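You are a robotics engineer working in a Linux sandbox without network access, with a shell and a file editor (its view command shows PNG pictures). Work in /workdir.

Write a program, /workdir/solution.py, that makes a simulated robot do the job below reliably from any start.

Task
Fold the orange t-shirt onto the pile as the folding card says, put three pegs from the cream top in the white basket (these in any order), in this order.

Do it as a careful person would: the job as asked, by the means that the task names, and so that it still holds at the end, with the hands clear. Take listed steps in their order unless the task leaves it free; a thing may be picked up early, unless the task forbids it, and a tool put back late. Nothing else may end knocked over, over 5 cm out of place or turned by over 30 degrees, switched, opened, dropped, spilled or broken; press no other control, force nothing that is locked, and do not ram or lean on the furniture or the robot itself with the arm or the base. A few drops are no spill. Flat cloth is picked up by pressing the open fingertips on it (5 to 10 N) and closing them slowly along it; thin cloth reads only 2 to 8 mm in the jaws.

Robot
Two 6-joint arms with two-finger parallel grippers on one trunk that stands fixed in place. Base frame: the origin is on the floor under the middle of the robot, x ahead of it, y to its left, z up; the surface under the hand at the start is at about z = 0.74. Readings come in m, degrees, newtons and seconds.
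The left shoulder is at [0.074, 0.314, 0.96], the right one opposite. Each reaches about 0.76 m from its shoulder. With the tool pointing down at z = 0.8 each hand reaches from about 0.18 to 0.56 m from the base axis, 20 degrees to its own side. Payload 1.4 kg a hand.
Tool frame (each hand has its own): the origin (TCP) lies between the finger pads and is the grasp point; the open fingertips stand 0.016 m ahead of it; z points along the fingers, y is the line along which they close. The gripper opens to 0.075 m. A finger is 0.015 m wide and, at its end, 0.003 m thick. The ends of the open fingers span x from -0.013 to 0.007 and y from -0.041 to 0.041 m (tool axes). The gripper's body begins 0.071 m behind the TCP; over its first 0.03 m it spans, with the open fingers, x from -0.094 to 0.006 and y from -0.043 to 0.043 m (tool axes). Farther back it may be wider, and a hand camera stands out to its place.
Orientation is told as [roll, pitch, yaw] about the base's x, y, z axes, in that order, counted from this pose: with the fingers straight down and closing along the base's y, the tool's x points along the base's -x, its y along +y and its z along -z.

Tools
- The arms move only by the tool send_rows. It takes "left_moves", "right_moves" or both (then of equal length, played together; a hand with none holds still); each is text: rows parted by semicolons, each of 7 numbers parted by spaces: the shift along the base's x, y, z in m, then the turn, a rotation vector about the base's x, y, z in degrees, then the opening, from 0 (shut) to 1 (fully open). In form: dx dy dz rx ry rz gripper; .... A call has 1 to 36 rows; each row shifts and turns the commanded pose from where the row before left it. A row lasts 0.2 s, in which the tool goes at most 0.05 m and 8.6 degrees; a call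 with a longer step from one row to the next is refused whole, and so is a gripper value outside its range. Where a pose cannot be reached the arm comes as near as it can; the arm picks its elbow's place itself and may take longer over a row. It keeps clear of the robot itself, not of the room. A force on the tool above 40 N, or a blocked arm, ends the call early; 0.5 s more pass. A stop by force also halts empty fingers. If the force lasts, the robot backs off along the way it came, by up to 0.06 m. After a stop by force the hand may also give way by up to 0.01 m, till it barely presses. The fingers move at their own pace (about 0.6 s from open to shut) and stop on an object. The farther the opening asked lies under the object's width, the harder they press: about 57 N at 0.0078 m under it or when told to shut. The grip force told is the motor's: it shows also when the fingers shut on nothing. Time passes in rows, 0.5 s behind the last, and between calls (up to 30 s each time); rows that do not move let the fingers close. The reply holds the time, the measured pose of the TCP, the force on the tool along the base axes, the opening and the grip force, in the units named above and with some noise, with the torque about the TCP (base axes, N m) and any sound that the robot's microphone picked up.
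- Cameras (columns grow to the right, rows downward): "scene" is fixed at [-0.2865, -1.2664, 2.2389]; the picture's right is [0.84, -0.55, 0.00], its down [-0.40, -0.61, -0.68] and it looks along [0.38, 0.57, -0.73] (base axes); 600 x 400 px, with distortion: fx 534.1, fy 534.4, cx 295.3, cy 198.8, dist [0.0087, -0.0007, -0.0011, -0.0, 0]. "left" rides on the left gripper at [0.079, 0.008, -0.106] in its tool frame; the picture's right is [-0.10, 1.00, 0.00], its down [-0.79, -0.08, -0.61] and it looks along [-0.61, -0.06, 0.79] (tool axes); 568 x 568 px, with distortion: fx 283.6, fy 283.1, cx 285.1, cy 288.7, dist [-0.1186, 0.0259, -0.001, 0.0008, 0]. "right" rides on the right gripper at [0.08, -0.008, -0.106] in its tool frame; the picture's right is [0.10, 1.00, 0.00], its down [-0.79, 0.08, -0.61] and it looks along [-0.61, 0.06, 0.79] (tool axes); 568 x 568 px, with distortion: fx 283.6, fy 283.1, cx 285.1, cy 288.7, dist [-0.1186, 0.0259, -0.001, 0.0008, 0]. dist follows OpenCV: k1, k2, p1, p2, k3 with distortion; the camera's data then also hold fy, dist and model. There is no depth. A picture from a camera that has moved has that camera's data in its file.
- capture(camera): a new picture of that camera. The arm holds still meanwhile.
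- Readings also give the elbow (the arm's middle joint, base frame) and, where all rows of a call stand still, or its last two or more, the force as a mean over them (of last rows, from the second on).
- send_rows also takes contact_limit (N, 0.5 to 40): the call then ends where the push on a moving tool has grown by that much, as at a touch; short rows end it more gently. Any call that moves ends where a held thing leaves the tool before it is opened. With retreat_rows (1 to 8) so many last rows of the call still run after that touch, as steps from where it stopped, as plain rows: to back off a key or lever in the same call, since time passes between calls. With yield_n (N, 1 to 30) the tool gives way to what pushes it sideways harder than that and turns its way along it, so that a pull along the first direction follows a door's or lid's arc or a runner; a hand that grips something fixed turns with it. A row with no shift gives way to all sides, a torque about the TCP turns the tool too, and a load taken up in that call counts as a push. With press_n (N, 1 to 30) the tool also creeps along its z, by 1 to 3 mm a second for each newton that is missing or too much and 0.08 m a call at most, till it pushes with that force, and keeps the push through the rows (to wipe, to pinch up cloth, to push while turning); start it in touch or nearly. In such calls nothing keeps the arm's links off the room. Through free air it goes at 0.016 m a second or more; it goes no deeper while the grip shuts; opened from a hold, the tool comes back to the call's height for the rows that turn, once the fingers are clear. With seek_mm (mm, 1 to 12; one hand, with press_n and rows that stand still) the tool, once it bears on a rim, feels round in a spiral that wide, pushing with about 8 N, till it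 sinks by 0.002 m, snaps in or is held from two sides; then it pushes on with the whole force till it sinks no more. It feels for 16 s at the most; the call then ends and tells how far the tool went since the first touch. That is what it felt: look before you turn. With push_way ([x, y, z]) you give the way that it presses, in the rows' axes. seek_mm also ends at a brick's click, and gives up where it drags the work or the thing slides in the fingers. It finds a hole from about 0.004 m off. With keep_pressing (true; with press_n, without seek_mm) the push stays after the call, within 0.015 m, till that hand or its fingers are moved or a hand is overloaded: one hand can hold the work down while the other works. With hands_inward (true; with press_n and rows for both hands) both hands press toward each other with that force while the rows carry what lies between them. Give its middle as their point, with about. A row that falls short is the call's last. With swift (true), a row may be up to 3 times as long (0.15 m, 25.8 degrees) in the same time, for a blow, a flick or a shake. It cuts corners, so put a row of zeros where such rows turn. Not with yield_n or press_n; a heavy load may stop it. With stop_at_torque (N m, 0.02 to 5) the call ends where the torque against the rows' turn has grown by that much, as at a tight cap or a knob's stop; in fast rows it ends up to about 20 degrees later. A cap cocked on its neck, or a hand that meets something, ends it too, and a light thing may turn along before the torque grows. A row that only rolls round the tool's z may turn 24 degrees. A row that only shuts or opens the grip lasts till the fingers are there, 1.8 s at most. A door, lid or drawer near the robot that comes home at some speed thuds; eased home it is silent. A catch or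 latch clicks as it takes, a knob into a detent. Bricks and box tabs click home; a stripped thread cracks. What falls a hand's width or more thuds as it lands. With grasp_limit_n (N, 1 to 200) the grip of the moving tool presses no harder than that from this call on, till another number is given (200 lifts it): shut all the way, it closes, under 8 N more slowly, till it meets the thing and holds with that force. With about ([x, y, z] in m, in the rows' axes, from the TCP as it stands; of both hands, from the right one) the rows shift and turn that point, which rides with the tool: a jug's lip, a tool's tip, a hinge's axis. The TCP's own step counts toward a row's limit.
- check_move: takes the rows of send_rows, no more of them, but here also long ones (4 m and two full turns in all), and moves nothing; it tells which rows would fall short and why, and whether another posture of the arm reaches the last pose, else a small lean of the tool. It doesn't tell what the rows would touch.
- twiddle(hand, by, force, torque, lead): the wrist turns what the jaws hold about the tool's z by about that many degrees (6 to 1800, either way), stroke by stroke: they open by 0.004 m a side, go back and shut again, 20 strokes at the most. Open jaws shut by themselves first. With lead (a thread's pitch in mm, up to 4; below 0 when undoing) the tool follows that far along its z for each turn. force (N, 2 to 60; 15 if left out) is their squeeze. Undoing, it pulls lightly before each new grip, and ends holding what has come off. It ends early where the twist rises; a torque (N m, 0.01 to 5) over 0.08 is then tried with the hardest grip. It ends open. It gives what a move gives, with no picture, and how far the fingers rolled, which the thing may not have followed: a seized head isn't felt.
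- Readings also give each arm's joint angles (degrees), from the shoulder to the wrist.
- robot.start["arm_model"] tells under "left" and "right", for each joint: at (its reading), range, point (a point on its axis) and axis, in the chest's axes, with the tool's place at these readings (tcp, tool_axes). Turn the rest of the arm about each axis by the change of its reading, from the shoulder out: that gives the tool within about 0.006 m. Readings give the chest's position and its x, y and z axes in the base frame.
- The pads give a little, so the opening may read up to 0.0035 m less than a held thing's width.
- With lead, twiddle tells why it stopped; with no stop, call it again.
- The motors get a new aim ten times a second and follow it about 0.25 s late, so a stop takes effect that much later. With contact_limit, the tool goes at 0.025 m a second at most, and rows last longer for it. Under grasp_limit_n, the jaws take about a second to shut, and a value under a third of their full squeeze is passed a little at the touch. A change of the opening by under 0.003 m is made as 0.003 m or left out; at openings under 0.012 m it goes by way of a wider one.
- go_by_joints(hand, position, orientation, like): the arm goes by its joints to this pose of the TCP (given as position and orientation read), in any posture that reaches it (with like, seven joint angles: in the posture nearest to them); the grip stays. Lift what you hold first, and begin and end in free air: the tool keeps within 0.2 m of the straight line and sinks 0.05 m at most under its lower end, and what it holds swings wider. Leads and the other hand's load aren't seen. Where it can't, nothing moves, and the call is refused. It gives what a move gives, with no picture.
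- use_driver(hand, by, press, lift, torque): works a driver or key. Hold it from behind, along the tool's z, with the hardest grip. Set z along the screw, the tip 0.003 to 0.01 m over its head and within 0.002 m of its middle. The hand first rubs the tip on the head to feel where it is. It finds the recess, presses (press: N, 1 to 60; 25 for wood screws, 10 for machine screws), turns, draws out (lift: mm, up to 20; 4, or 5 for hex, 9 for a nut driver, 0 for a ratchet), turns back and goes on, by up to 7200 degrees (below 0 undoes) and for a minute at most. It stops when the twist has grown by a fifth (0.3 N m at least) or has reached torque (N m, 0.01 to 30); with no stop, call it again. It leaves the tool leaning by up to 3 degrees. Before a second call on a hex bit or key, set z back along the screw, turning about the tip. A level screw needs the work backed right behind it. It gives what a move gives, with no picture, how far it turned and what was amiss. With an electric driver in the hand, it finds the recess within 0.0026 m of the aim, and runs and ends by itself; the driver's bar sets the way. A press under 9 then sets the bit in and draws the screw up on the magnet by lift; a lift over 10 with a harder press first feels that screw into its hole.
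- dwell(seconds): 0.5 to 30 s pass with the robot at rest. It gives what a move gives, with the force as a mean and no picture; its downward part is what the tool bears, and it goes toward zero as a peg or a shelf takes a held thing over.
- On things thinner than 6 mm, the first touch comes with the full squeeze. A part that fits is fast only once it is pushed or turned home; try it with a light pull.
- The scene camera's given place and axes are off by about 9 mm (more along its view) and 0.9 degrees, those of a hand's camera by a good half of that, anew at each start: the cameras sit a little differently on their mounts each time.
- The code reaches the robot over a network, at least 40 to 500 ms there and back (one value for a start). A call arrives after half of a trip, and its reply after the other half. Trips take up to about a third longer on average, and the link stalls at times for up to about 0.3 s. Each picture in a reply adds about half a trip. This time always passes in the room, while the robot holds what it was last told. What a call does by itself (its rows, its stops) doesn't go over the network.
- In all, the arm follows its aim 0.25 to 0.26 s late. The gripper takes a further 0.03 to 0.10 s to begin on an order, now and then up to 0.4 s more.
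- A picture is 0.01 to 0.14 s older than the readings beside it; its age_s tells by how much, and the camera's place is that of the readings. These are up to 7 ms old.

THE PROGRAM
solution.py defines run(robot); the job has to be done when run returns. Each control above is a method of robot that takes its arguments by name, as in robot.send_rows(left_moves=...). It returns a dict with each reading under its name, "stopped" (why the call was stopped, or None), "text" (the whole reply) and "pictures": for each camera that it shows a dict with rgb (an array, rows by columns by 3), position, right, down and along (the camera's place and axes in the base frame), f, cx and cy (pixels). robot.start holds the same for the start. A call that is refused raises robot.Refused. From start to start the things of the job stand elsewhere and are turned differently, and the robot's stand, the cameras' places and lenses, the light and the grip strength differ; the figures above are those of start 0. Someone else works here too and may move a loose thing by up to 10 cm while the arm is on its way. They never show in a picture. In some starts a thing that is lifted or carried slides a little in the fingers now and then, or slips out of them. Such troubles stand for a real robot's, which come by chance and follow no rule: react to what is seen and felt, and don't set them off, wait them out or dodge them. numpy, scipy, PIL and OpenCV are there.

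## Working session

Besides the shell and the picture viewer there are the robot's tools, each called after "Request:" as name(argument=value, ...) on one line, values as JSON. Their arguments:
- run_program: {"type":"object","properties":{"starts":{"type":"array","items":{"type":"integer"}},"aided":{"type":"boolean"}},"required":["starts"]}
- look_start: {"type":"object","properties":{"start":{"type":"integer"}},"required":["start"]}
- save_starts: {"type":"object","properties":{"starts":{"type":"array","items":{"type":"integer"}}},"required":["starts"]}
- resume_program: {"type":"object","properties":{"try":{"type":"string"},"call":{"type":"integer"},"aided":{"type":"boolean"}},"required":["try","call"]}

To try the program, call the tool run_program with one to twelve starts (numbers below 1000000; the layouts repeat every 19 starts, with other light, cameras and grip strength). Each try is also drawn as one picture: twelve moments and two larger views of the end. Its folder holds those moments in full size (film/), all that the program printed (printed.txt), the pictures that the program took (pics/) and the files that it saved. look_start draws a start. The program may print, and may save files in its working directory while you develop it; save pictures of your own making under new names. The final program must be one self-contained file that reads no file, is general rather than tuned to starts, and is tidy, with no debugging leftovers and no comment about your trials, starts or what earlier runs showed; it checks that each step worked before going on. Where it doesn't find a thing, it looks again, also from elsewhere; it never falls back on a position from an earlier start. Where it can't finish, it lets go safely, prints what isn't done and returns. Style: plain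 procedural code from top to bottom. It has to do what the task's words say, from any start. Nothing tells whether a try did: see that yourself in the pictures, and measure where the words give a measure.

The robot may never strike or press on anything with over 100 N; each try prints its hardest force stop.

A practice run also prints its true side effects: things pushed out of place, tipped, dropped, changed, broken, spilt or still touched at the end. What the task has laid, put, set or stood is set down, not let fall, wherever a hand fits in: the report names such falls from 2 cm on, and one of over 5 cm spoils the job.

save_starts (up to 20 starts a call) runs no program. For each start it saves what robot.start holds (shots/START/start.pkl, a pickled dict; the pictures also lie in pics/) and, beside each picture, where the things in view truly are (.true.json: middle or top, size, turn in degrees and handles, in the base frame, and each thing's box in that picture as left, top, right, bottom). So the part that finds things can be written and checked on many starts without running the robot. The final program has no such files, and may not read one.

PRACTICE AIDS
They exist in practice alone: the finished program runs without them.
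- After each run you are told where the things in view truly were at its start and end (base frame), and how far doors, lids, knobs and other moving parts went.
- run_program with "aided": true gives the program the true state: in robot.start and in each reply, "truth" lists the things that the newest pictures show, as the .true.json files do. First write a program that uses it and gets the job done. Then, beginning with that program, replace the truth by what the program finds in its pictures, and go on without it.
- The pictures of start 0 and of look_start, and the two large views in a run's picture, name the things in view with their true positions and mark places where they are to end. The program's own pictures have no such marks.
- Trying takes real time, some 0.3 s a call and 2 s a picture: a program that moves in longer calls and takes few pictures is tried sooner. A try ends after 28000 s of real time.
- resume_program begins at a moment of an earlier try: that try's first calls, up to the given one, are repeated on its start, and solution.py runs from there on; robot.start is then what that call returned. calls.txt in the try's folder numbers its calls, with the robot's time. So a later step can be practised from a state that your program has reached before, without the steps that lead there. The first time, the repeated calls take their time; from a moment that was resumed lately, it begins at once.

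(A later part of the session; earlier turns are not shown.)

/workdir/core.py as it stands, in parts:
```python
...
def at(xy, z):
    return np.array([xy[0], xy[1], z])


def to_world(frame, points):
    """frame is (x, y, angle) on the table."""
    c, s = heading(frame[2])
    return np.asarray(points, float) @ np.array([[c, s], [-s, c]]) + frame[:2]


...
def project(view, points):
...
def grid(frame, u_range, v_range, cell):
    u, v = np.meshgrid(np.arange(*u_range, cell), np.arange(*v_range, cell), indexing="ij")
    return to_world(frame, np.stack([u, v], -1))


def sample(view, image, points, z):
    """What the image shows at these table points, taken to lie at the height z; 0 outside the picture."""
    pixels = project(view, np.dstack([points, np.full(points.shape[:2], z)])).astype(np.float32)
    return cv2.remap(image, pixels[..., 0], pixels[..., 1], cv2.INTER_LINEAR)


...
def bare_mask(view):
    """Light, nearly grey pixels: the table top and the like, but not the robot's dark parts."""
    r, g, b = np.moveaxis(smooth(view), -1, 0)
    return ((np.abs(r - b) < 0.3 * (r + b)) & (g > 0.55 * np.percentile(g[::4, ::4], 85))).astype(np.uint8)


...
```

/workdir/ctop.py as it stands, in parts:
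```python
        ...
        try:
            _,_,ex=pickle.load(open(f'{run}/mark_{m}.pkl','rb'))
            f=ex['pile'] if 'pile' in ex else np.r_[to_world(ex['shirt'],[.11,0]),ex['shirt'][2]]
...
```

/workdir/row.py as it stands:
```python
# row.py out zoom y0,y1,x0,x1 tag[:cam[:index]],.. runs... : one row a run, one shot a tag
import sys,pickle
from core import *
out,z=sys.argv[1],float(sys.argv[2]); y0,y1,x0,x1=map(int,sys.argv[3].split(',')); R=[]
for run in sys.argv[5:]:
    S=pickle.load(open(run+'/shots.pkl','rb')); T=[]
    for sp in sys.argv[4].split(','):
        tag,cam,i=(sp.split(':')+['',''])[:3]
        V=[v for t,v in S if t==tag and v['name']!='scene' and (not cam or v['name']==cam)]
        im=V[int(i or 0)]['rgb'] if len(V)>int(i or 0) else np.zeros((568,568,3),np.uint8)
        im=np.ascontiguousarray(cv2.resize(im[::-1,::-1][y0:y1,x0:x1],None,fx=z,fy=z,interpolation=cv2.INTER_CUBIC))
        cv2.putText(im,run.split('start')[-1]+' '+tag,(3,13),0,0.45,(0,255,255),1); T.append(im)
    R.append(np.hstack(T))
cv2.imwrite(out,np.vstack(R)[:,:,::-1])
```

View /workdir/v/a.png

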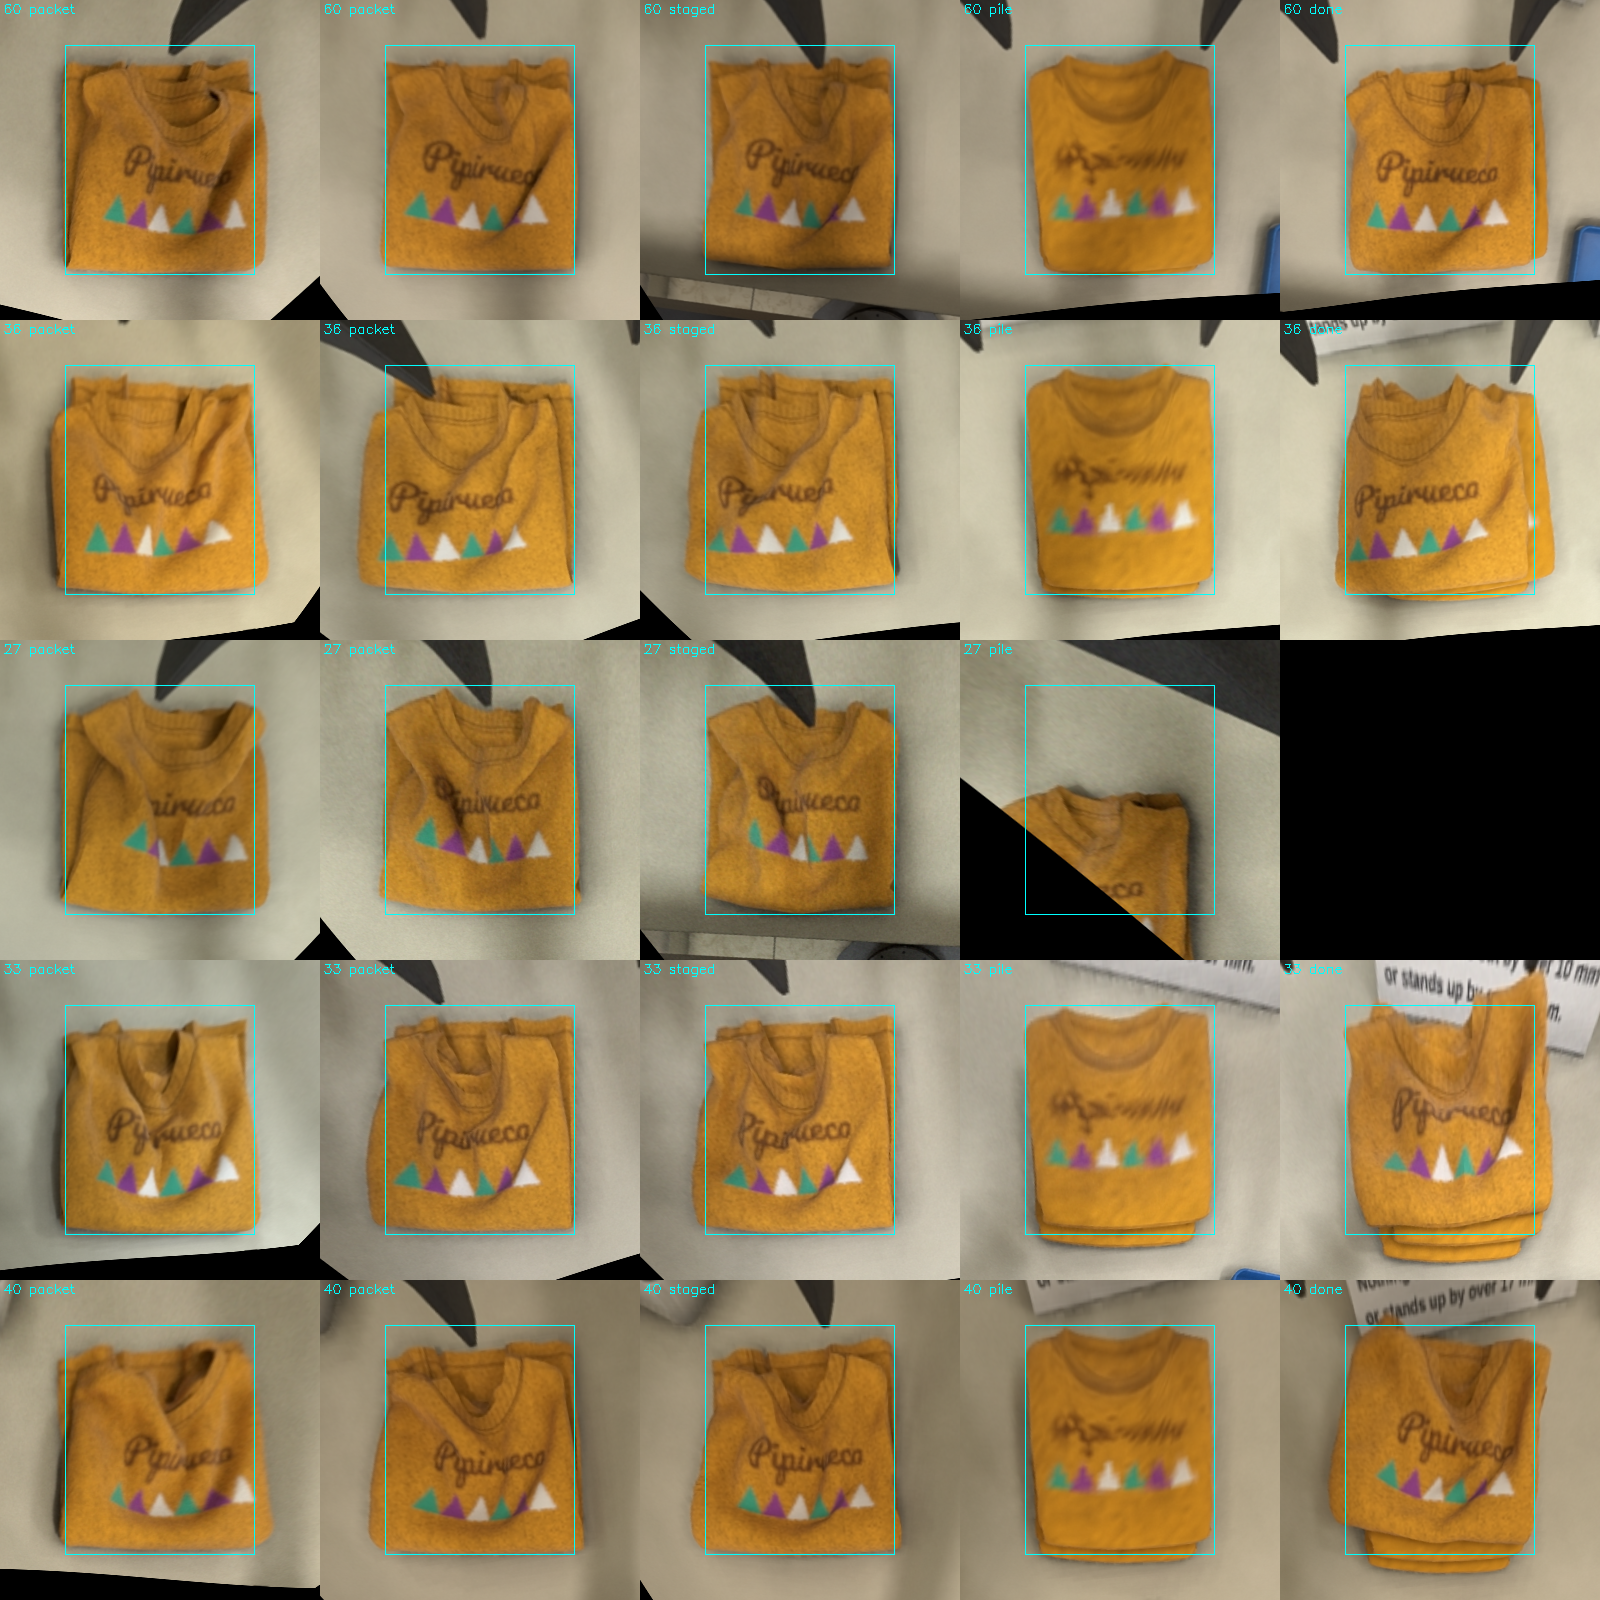

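```bash
cd /workdir && cat > zoom.py <<'E'
# zoom.py out cols half_px scale mark:tag:u:v:z,.. runs : crop of each hand view round a point of the marked frame
import sys,pickle,os
from core import *
out,nc,hp,z=sys.argv[1],int(sys.argv[2]),int(sys.argv[3]),float(sys.argv[4]);T=[]
for run in sys.argv[6:]:
    S=pickle.load(open(run+'/shots.pkl','rb'))
    for sp in sys.argv[5].split(','):
        m,tag,u,vv,cam=sp.split(':')
        _,_,ex=pickle.load(open(f'{run}/mark_{m}.pkl','rb')); p=at(to_world(ex.get('shirt',ex.get('pile')),[float(u),float(vv)]),.75)
        V=[v for t,v in S if t==tag and v['name']!='scene']
        V=sorted(V,key=lambda v:np.linalg.norm(v['place']-p))[int(cam):][:1]
        for v in V:
            c=project(v,p[None])[0]; im=cv2.getRectSubPix(v['rgb'],(2*hp,2*hp),tuple(map(float,c)))[::-1,::-1]
            im=np.ascontiguousarray(cv2.resize(im,None,fx=z,fy=z,interpolation=cv2.INTER_CUBIC)); cv2.putText(im,run.split('start')[-1]+' '+tag,(3,13),0,0.45,(0,255,255),1); T.append(im)
while len(T)%nc: T.append(T[0]*0)
cv2.imwrite(out,np.vstack([np.hstack(T[i:i+nc]) for i in range(0,len(T),nc)])[:,:,::-1])
E
R="runs/018_start38 runs/018_start60 runs/018_start36 runs/018_start27 runs/018_start33 runs/018_start40"; python3 zoom.py v/a.png 4 90 2.2 slid:slid:.33:0:0,far:far:.33:0:0 $R; python3 row.py v/b.png 2.0 200,400,200,480 up $R; python3 - <<'E'
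import cv2,numpy as np
a=cv2.imread('/workdir/v/b.png'); h=a.shape[0]//6
cv2.imwrite('/workdir/v/b.png',np.vstack([np.hstack([a[(3*j+i)*h:(3*j+i+1)*h] for i in range(3)]) for j in range(2)]))
import pickle
for s in (60,36,33,40):
    L=pickle.load(open(f'/workdir/runs/018_start{s}/log.pkl','rb'))
    print([t for t in L[-1][2]['truth'] if 'orange' in t['name']])
E
```

```text
[{'name': 'orange t-shirt', 'centre': [0.358, -0.379, 0.79], 'corners': [[0.284, -0.487, 0.785], [0.484, -0.448, 0.794], [0.451, -0.269, 0.755], [0.251, -0.306, 0.772]], 'top_z': 0.818, 'own_corners': [[0.46, -0.306, 0.793], [0.472, -0.397, 0.799], [0.369, -0.399, 0.787], [0.379, -0.316, 0.79]], 'lies_open': 0.28, 'neck': [0.454, -0.38, 0.79]}, {'name': 'folded orange t-shirt', 'centre': [0.38, -0.41, 0.771], 'size': [0.189, 0.229, 0.021], 'yaw': -78.0, 'tilt': 0, 'foot_top_z': [0.761, 0.782]}, {'name': 'folded orange t-shirt', 'centre': [0.377, -0.388, 0.75], 'size': [0.189, 0.229, 0.021], 'yaw': -82.0, 'tilt': 0, 'foot_top_z': [0.738, 0.762]}]
[{'name': 'orange t-shirt', 'centre': [0.484, -0.501, 0.788], 'corners': [[0.547, -0.617, 0.806], [0.621, -0.467, 0.758], [0.426, -0.392, 0.77], [0.38, -0.58, 0.788]], 'top_z': 0.819, 'own_corners': [[0.614, -0.494, 0.795], [0.575, -0.562, 0.796], [0.488, -0.504, 0.787], [0.457, -0.44, 0.785]], 'lies_open': 0.27, 'neck': [0.579, -0.515, 0.797]}, {'name': 'folded orange t-shirt', 'centre': [0.493, -0.55, 0.771], 'size': [0.189, 0.229, 0.021], 'yaw': -98.0, 'tilt': 0, 'foot_top_z': [0.761, 0.782]}, {'name': 'folded orange t-shirt', 'centre': [0.493, -0.541, 0.75], 'size': [0.189, 0.229, 0.021], 'yaw': -104.0, 'tilt': 0, 'foot_top_z': [0.738, 0.762]}]
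[{'name': 'orange t-shirt', 'centre': [0.552, -0.614, 0.795], 'corners': [[0.494, -0.73, 0.787], [0.671, -0.657, 0.788], [0.637, -0.495, 0.782], [0.439, -0.552, 0.793]], 'top_z': 0.83, 'own_corners': [[0.656, -0.535, 0.794], [0.675, -0.636, 0.794], [0.546, -0.601, 0.786], [0.547, -0.59, 0.797]], 'lies_open': 0.27, 'neck': [0.619, -0.592, 0.787]}, {'name': 'folded orange t-shirt', 'centre': [0.563, -0.625, 0.771], 'size': [0.189, 0.229, 0.021], 'yaw': -75.0, 'tilt': 0, 'foot_top_z': [0.761, 0.782]}, {'name': 'folded orange t-shirt', 'centre': [0.559, -0.609, 0.75], 'size': [0.189, 0.229, 0.021], 'yaw': -78.0, 'tilt': 0, 'foot_top_z': [0.738, 0.762]}]
[{'name': 'orange t-shirt', 'centre': [0.473, -0.658, 0.794], 'corners': [[0.537, -0.779, 0.793], [0.613, -0.606, 0.772], [0.429, -0.532, 0.787], [0.354, -0.716, 0.793]], 'top_z': 0.824, 'own_corners': [[0.6, -0.647, 0.799], [0.558, -0.737, 0.792], [0.489, -0.634, 0.793], [0.489, -0.668, 0.786]], 'lies_open': 0.29, 'neck': [0.535, -0.692, 0.787]}, {'name': 'folded orange t-shirt', 'centre': [0.475, -0.661, 0.771], 'size': [0.189, 0.229, 0.021], 'yaw': -104.0, 'tilt': 0, 'foot_top_z': [0.761, 0.782]}, {'name': 'folded orange t-shirt', 'centre': [0.474, -0.658, 0.75], 'size': [0.189, 0.229, 0.021], 'yaw': -106.0, 'tilt': 0, 'foot_top_z': [0.738, 0.762]}]
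```

View /workdir/v/a.png

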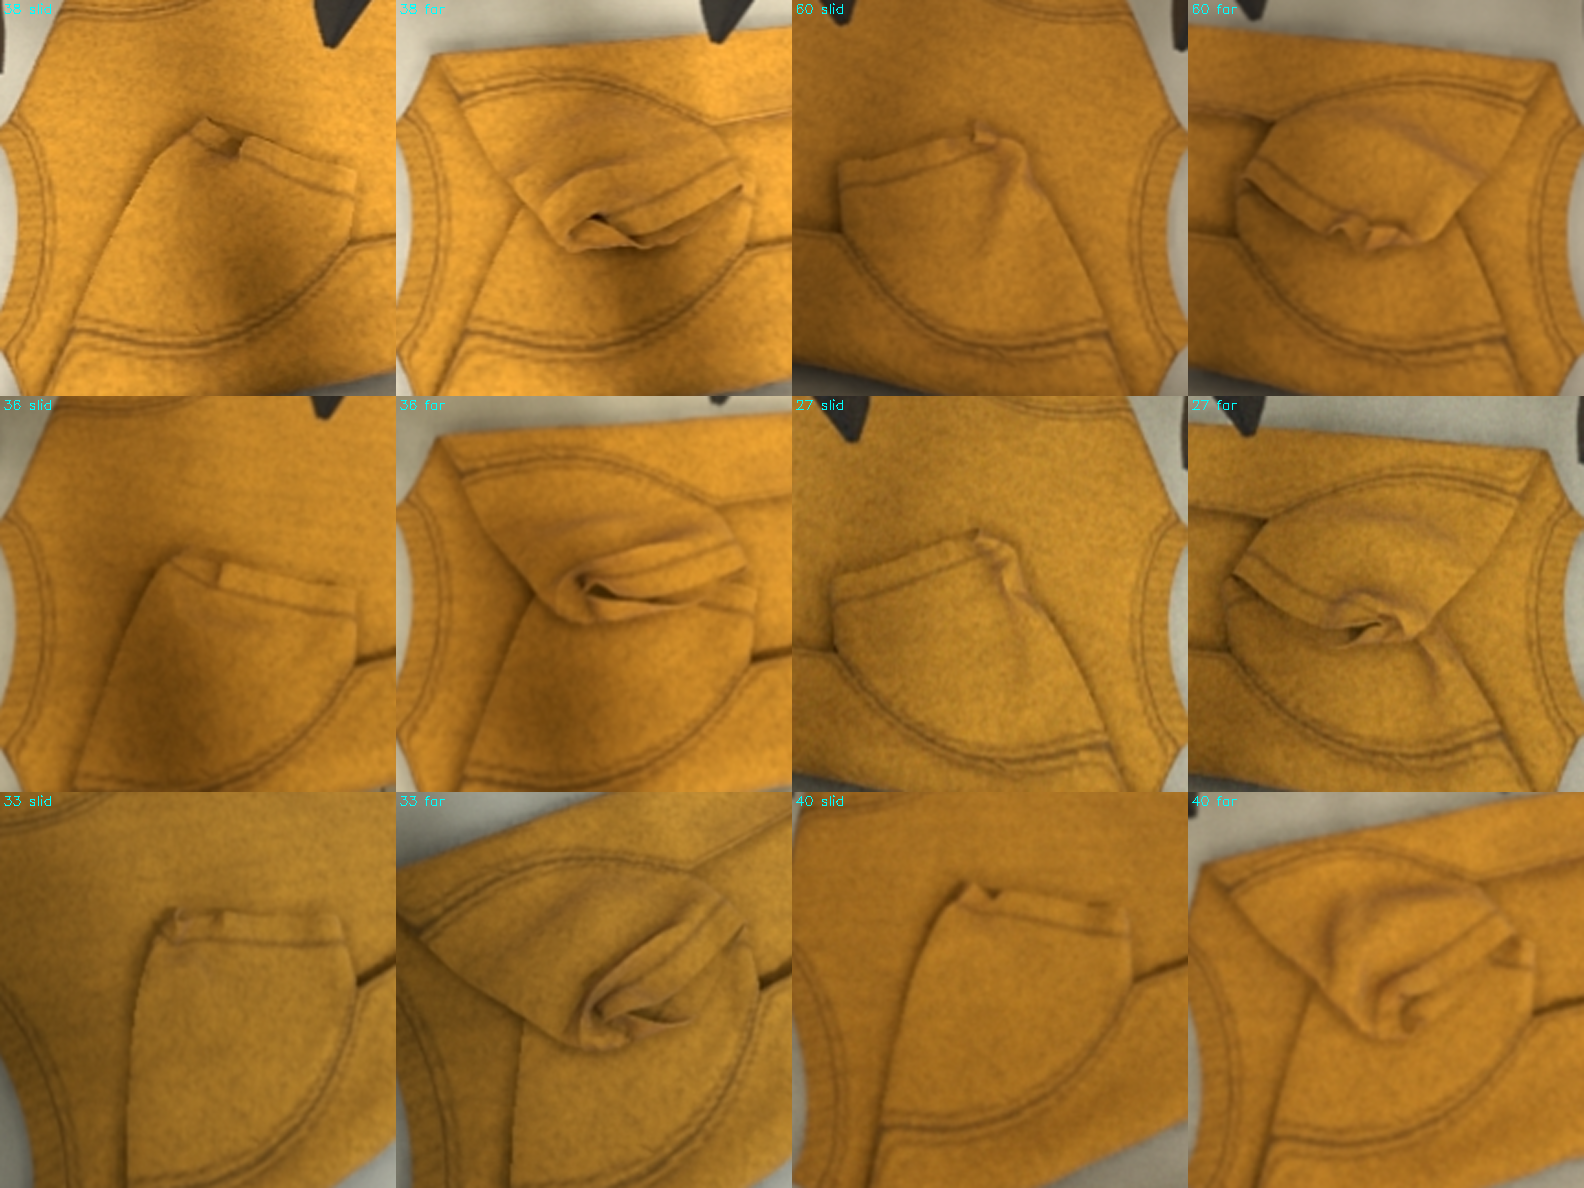

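View /workdir/v/b.png

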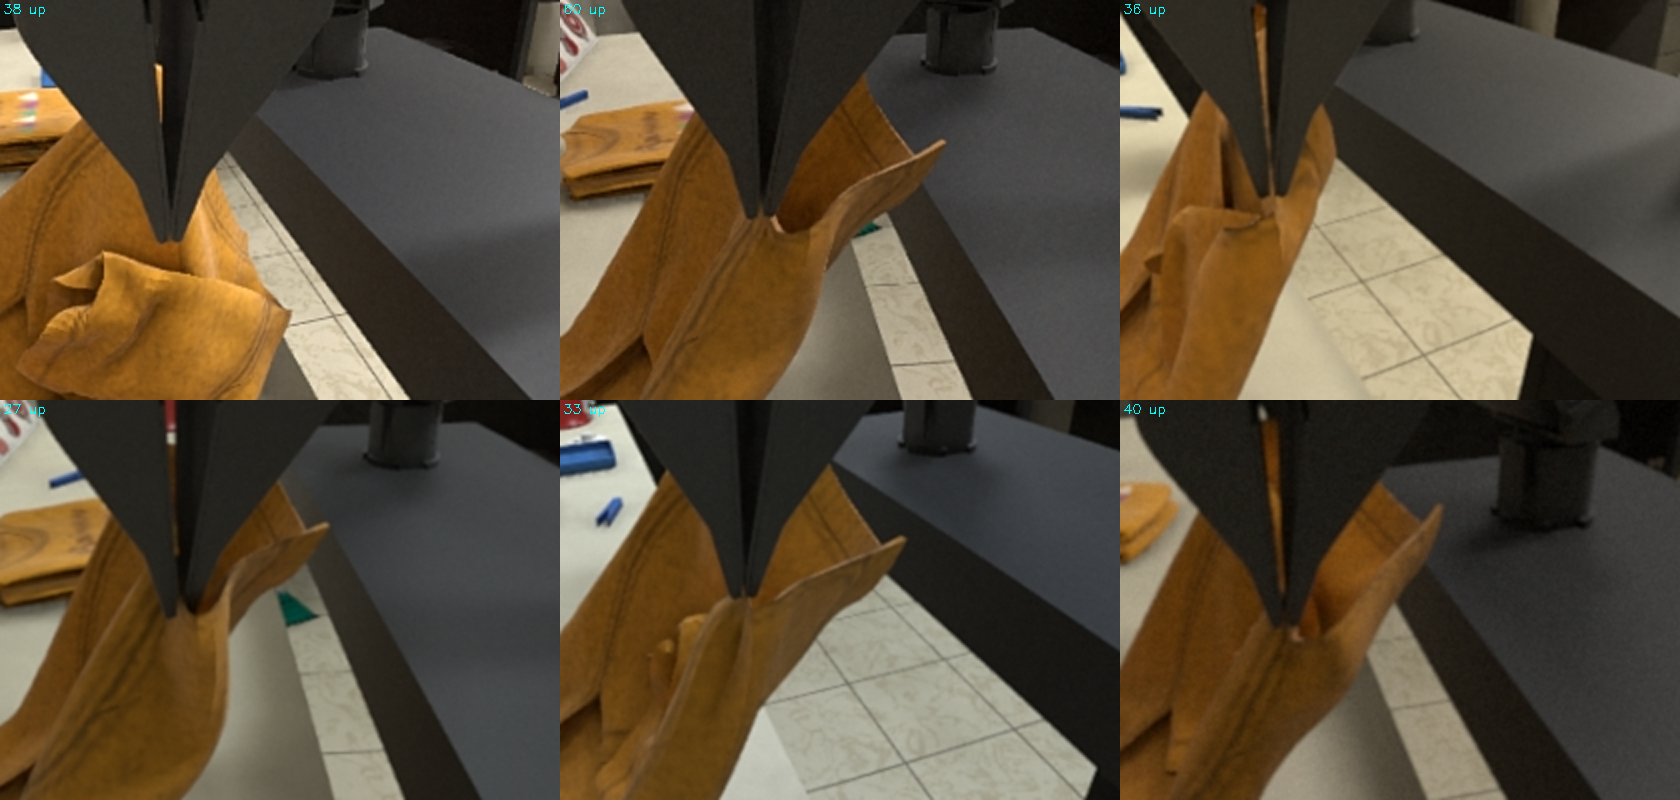

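```bash
cd /workdir
R="runs/018_start38 runs/018_start60 runs/018_start36 runs/018_start27 runs/018_start33 runs/018_start40"; python3 row.py v/a.png 0.5 0,568,0,568 opening:left,around:left:0,around:left:1,opening:right,around:right:0,around:right:1 $R
```

```text
(no output)
```

View /workdir/v/a.png

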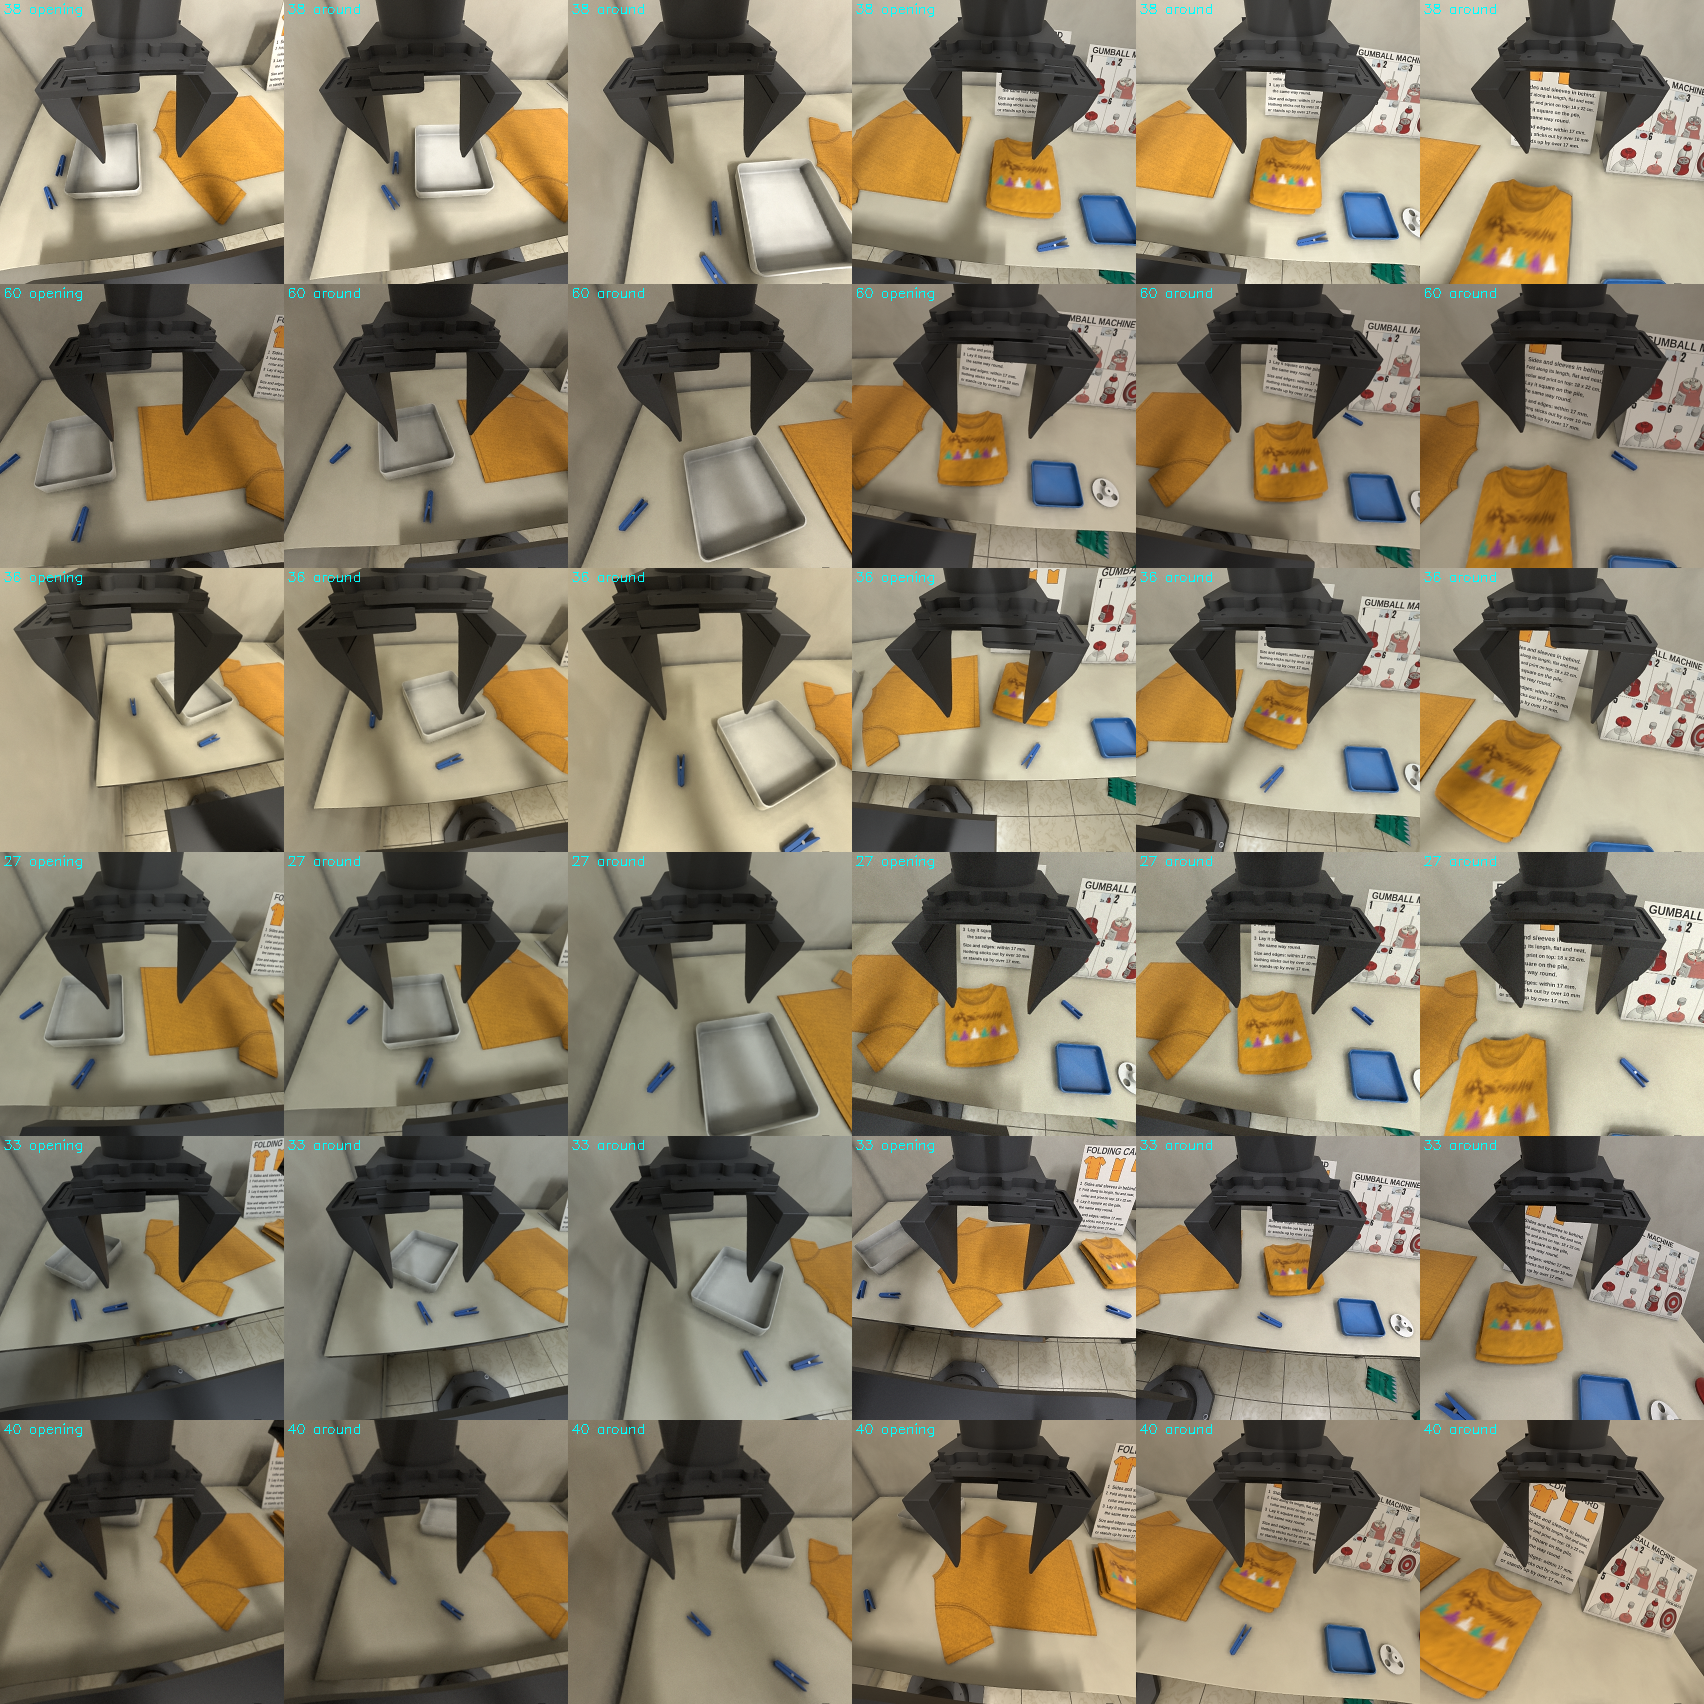

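```bash
cd /workdir && cat > b1.py <<'E'
import sys,pickle
from core import *
R=[]
for s in (38,60,36,27,33,40):
    S=pickle.load(open(f'runs/018_start{s}/shots.pkl','rb'))
    V=[v for t,v in S if t=='around' and v['name']=='left']
    G=grid(np.zeros(3),(.15,.95),(-.15,.7),.003); T=[]
    for v in V:
        im=np.log(cv2.GaussianBlur(v['rgb'].astype(np.float32),(0,0),1.0)+4)
        ch=cv2.GaussianBlur(im[...,2]-im[...,0]*.5-im[...,1]*.5,(0,0),1.5); ch-=np.median(ch[bare_mask(v)>0])
        g=np.hypot(cv2.Sobel(im[...,1],cv2.CV_32F,1,0),cv2.Sobel(im[...,1],cv2.CV_32F,0,1))/8
        T+=[sample(v,v['rgb'],G,.79),np.dstack([np.clip(sample(v,ch,G,.79)*800+100,0,255).astype(np.uint8)]*3),np.dstack([np.clip(sample(v,g,G,.79)*5000,0,255).astype(np.uint8)]*3)]
    R.append(np.hstack([t[::-1,::-1] for t in T]))
cv2.imwrite('v/a.png',np.vstack(R)[:,:,::-1])
E
python3 b1.py
```

```text
(no output)
```

View /workdir/v/a.png

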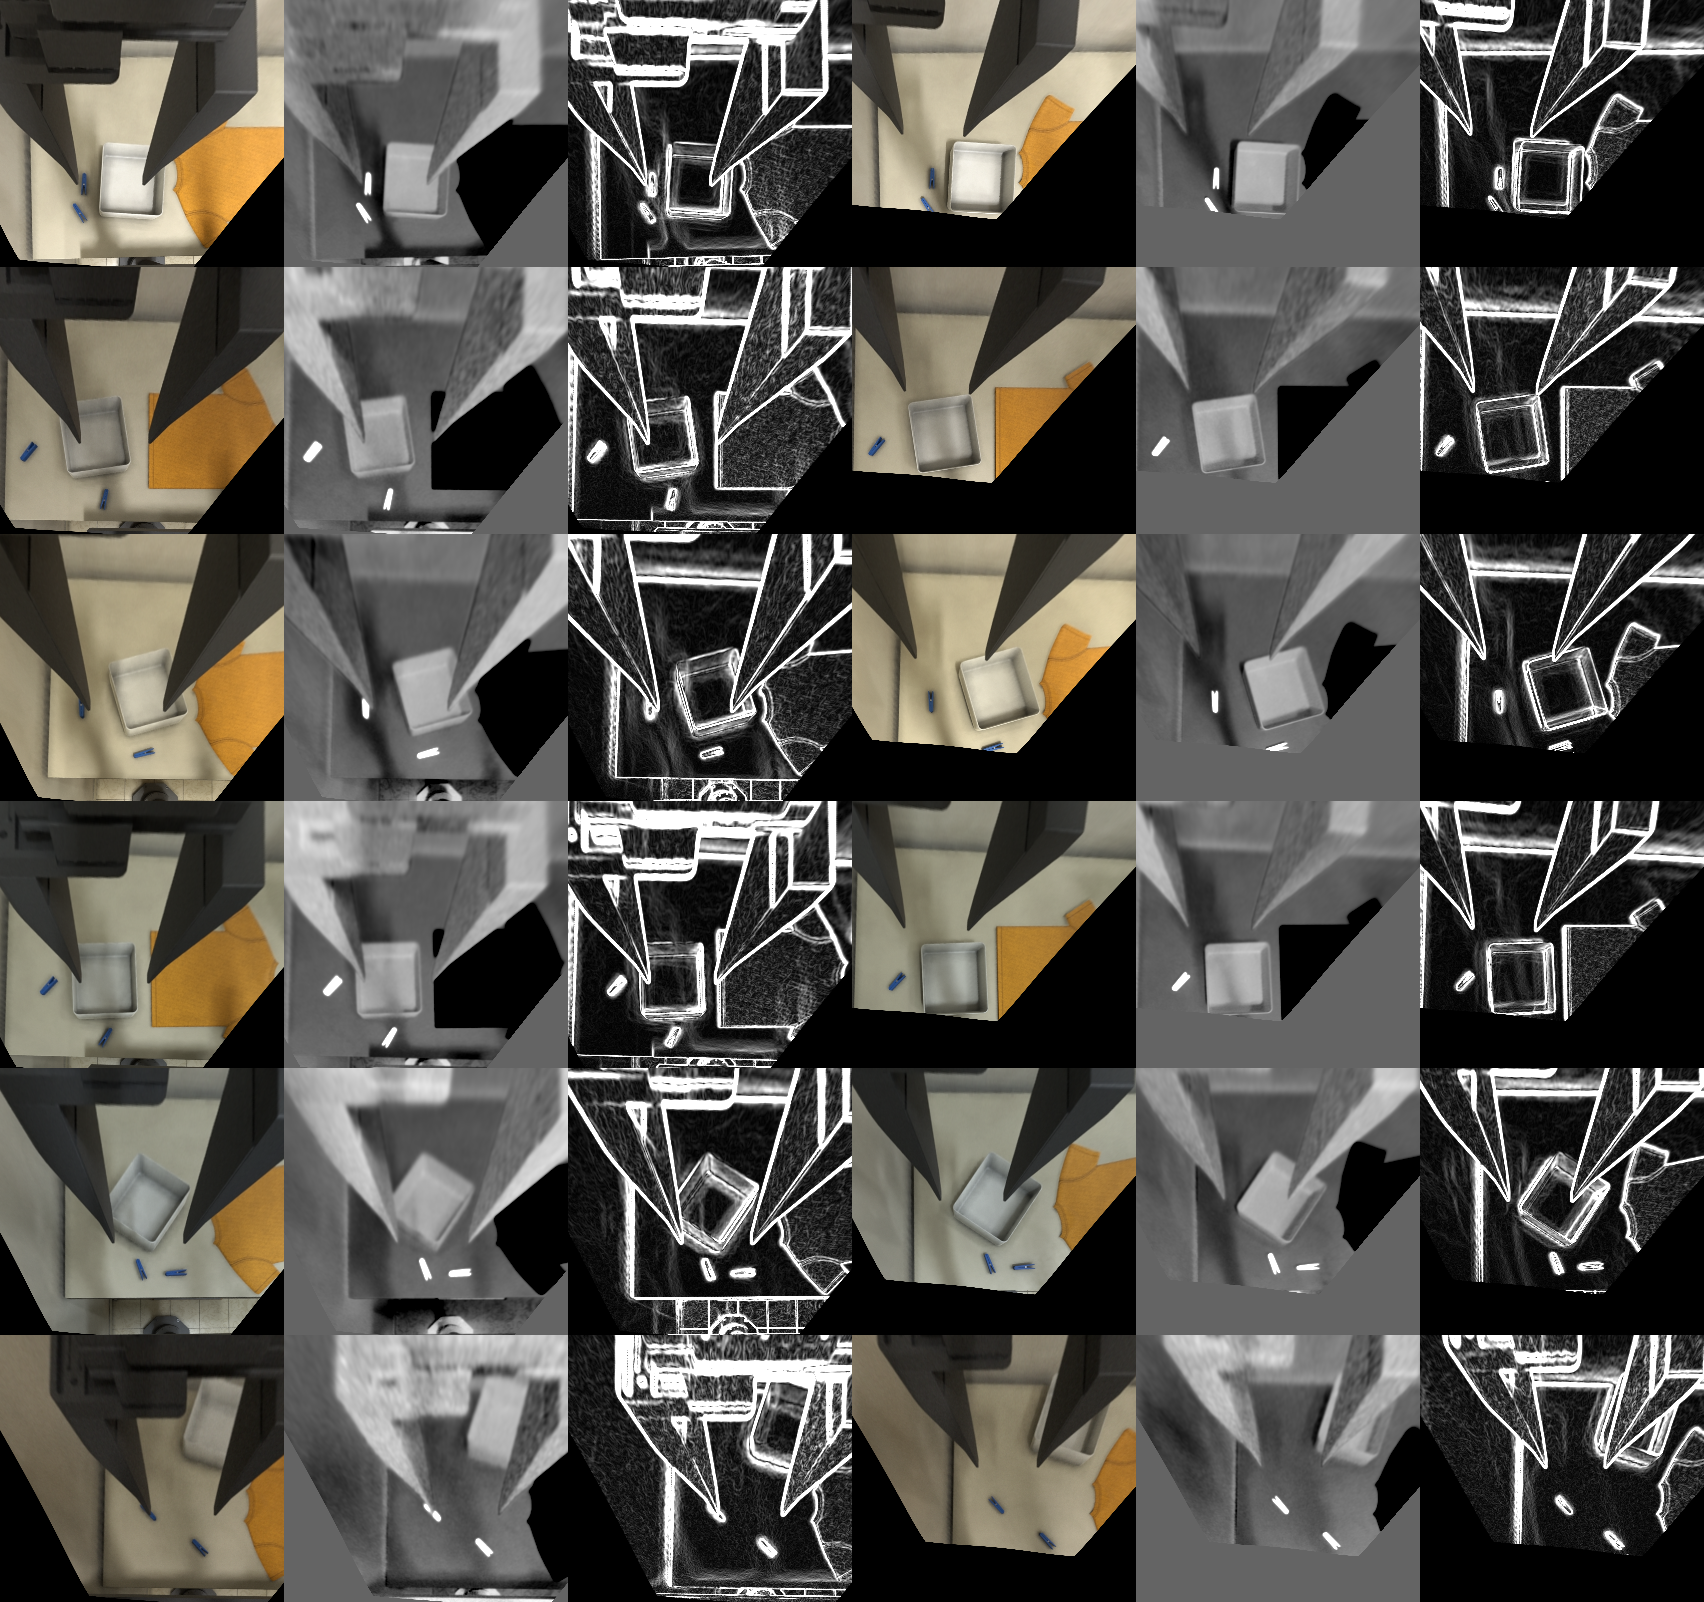

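```bash
cd /workdir && grep -A22 'MARK turned' runs/018_start38/say.txt | cut -c1-260 | head -24; echo; for s in 60 27 40 36; do grep -B1 '^pinched' runs/018_start$s/say.txt | grep '#' | sed 's/\[[-0-9., ]*\]//g' | cut -c1-200; done; echo; grep -A60 'MARK staged' runs/018_start60/say.txt | cut -c1-200
```

```text
MARK turned call 62
  #63 send_rows [] t=103.4 wall=764 stop=None | l [0.253, 0.0378, 0.7732] F[-0.1, -0.6, 2.0] w0.0357 0.1 | r [0.2445, -0.1155, 0.7619] F[-0.1, -0.3, 2.5] w0.0358 0.1
above l [-1.6  4.2 -3.4] rot [ 0.2  0.9 -0.4] r [-4.2 -4.7 -3.1] rot [-0.1  0.9 -0.1]
  #64 send_rows [] t=104.8 wall=780 stop=None | l [0.2533, 0.0333, 0.7691] F[-1.3, 2.8, 15.0] w0.0355 0.1 | r [0.2493, -0.1119, 0.7555] F[-3.4, -3.6, 16.7] w0.0355 0.2
down l [-0.8 -0.2  4.5] rot [-0.1  0.9 -0.5] r [ 0.4 -1.7  2.4] rot [-0.1  1.1 -0.3]
  #65 send_rows [] t=106.6 wall=802 stop=None | l [0.2599, 0.0324, 0.7687] F[-1.8, 2.3, 14.6] w0.0109 0.6 | r [0.258, -0.1113, 0.755] F[-2.0, -2.5, 16.1] w0.0109 2.0
  #66 send_rows [] t=112.2 wall=892 stop=None | l [0.2612, 0.0319, 0.7692] F[-0.1, 0.6, 14.1] w0.0 43.7 | r [0.2587, -0.1105, 0.7552] F[-0.6, -2.0, 15.0] w0.0033 18.7
pinched [0.0, 0.0033] l [ 7.7 -2.1  4.9] rot [-1.9  1.1 -0.2] r [10.4  0.2  2.2] rot [ 2.1  1.  -1. ]
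  #67 send_rows [] t=113.9 wall=915 stop=None | l [0.2597, 0.028, 0.7724] F[-1.2, 1.1, 1.6] w0.043 0.1
  #68 send_rows [] t=114.9 wall=924 stop=None | l [0.2595, 0.0318, 0.8018] F[-0.4, -0.7, -1.8] w0.043 0.1
  #69 send_rows [] t=116.1 wall=940 stop=None | l [0.2632, 0.0368, 0.774] F[1.5, -0.6, 2.4] w0.036 0.1
above l [-2.1  4.2 -2.4] rot [ 0.5  0.8 -0.1]
  #70 send_rows [] t=117.5 wall=961 stop=None | l [0.2654, 0.0314, 0.7693] F[-1.5, 1.3, 14.6] w0.0358 0.0
down l [ 0.8 -1.8  5.1] rot [ 0.1  0.5 -0.5]
  #71 send_rows [] t=119.3 wall=990 stop=None | l [0.2722, 0.0303, 0.7691] F[-0.9, 1.7, 16.3] w0.0112 1.2
  #72 send_rows [] t=124.9 wall=1056 stop=None | l [0.2733, 0.0302, 0.7692] F[-0.6, 0.9, 15.7] w0.0016 6.7
pinched [0.0016] l [ 9.1 -2.9  4.6] rot [-1.8  0.9  0.1]
  #73 send_rows [] t=126.8 wall=1076 stop=stopped in row 5 (left hand): the held thing left the tool; the commanded pose is now the measured one | l [0.2754, 0.0279, 0.844] F[-0.6, -0.6, -2.0] w0.0004 0.2 | r [0.268, -0.1097, 0.8353] F[-0.1, 1.0, -2.4] w0.0032
  #74 send_rows [] t=128.6 wall=1101 stop=None | l [0.2751, 0.0336, 0.9657] F[-0.3, -1.1, -1.1] w0.0004 0.1 | r [0.2666, -0.1124, 0.9524] F[0.1, -0.5, -2.6] w0.0032 17.8
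  #76 send_rows [] t=132.1 wall=1134 stop=None | l [0.5323, 0.0161, 0.7749] F[-8.5, 3.3, 0.1] w0.0004 0.1 | r [0.5133, -0.1398, 0.7688] F[-6.8, -0.2, 2.5] w0.0033 18.2
half end l [-6.5  5.5 -4.3] rot [ 1.1  1.  -0.6] r [-9.3  0.8 -1.2] rot [-0.7  0.3  0.2]
Traceback (most recent call last):
  File "solution.py", line 1188, in run

  #31 send_rows ['grasp_limit_n'] t=32.9 wall=148 stop=None | l  F w0.0028 52.8 | r  F w0.0028 40.4
  #47 send_rows ['grasp_limit_n'] t=60.4 wall=351 stop=None | l  F w0.0025 50.9 | r  F w0.0023 53.1
  #63 send_rows ['grasp_limit_n'] t=91.9 wall=638 stop=None | l  F w0.0016 52.9 | r  F w0.0016 53.4
  #84 send_rows ['grasp_limit_n'] t=128.3 wall=899 stop=None | r  F w0.0053 53.0
  #31 send_rows ['grasp_limit_n'] t=40.8 wall=206 stop=None | l  F w0.0028 55.1 | r  F w0.0036 7.8
  #47 send_rows ['grasp_limit_n'] t=70.1 wall=422 stop=None | l  F w0.0028 55.0 | r  F w0.002 48.5
  #63 send_rows ['grasp_limit_n'] t=103.3 wall=692 stop=None | l  F w0.0 42.0 | r  F w0.0017 54.7
  #68 send_rows ['grasp_limit_n'] t=110.8 wall=793 stop=None | l  F w0.002 44.2
  #89 send_rows ['grasp_limit_n'] t=148.9 wall=1089 stop=None | r  F w0.0042 55.2
  #94 send_rows ['grasp_limit_n'] t=155.8 wall=1153 stop=None | r  F w0.0034 55.1
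  #99 send_rows ['grasp_limit_n'] t=162.6 wall=1224 stop=None | r  F w0.0034 54.9
  #31 send_rows ['grasp_limit_n'] t=38.4 wall=190 stop=None | l  F w0.0043 9.4 | r  F w0.006 5.3
  #47 send_rows ['grasp_limit_n'] t=66.7 wall=415 stop=None | l  F w0.0022 51.2 | r  F w0.0034 48.6
  #63 send_rows ['grasp_limit_n'] t=96.9 wall=669 stop=None | l  F w0.0017 50.9 | r  F w0.0017 51.6
  #84 send_rows ['grasp_limit_n'] t=137.5 wall=939 stop=None | r  F w0.0058 51.0
  #33 send_rows  t=47.4 wall=213 stop=None | l  F w0.0022 53.0 | r  F w0.003 52.7
  #50 send_rows  t=86.4 wall=543 stop=None | l  F w0.0023 7.4 | r  F w0.0036 13.3
  #67 send_rows  t=129.0 wall=919 stop=None | l  F w0.0014 53.4 | r  F w0.0036 18.5
  #89 send_rows  t=179.3 wall=1358 stop=None | r  F w0.0061 27.3

MARK staged call 78
  #79 send_rows [] t=121.4 wall=855 stop=None | r [0.3762, -0.3845, 0.9697] F[-5.0, 1.8, -2.6] w0.075 0.0
PILE [ 0.3784 -0.3783  0.129 ] [4.1354 2.3587 8.3229] 111 [  5.1243  11.6954 -32.2072]
  #81 send_rows [] t=122.9 wall=860 stop=None | l [0.2959, 0.3003, 0.9748] F[-2.8, 0.7, -0.7] w0.0725 0.0
  #82 send_rows [] t=125.9 wall=867 stop=None | r [0.3169, -0.0693, 0.7731] F[-0.6, 1.0, 1.9] w0.0403 0.2
above r [-3.  -0.7  0.7] rot [ 0.1  0.5 -0.2]
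  #83 send_rows [] t=127.3 wall=883 stop=None | r [0.3192, -0.0715, 0.7589] F[-0.6, -0.7, 10.9] w0.0405 1.0
down r [-0.3 -2.8 -1. ] rot [ 0.3  0.5 -0.5]
  #84 send_rows ['grasp_limit_n'] t=128.3 wall=899 stop=None | r [0.3197, -0.0649, 0.7608] F[-0.6, 0.4, 11.1] w0.0053 53.0
pinched [0.0053] r [-0.1  4.   0.7] rot [-1.7  0.6 -0.6]
  #85 send_rows [] t=130.6 wall=940 stop=None | r [0.3472, -0.2212, 0.8449] F[3.4, 2.3, -0.6] w0.0051 52.7
towed r [ 3.4  2.5 -2.8] rot [-0.4  0.1  0.2]
  #87 send_rows [] t=133.5 wall=1009 stop=None | r [0.3684, -0.4364, 0.8436] F[-4.0, 2.4, -0.5] w0.0051 52.9
towed r [-2.5  2.8 -1.5] rot [-0.5  0.2  0.4]
  #89 send_rows [] t=135.0 wall=1034 stop=None | r [0.3731, -0.4576, 0.8083] F[-4.4, 4.1, 2.3] w0.0051 53.1
towed r [-1.3  5.8  3.6] rot [-1.2  1.  -0.3]
  #91 send_rows [] t=137.0 wall=1060 stop=None | r [0.3826, -0.4816, 0.8611] F[-0.9, 1.4, -1.7] w0.0414 0.1
  #92 send_rows [] t=138.6 wall=1061 stop=None | r [0.3802, -0.3816, 0.972] F[-0.7, -0.3, -1.9] w0.075 0.1
  #94 send_rows [] t=140.3 wall=1065 stop=None | r [0.406, -0.3775, 0.8507] F[-0.7, -0.5, 0.6] w0.075 0.0
MARK done call 95
PILE MOVED [ -1.4188 -33.7469  67.1138]
```

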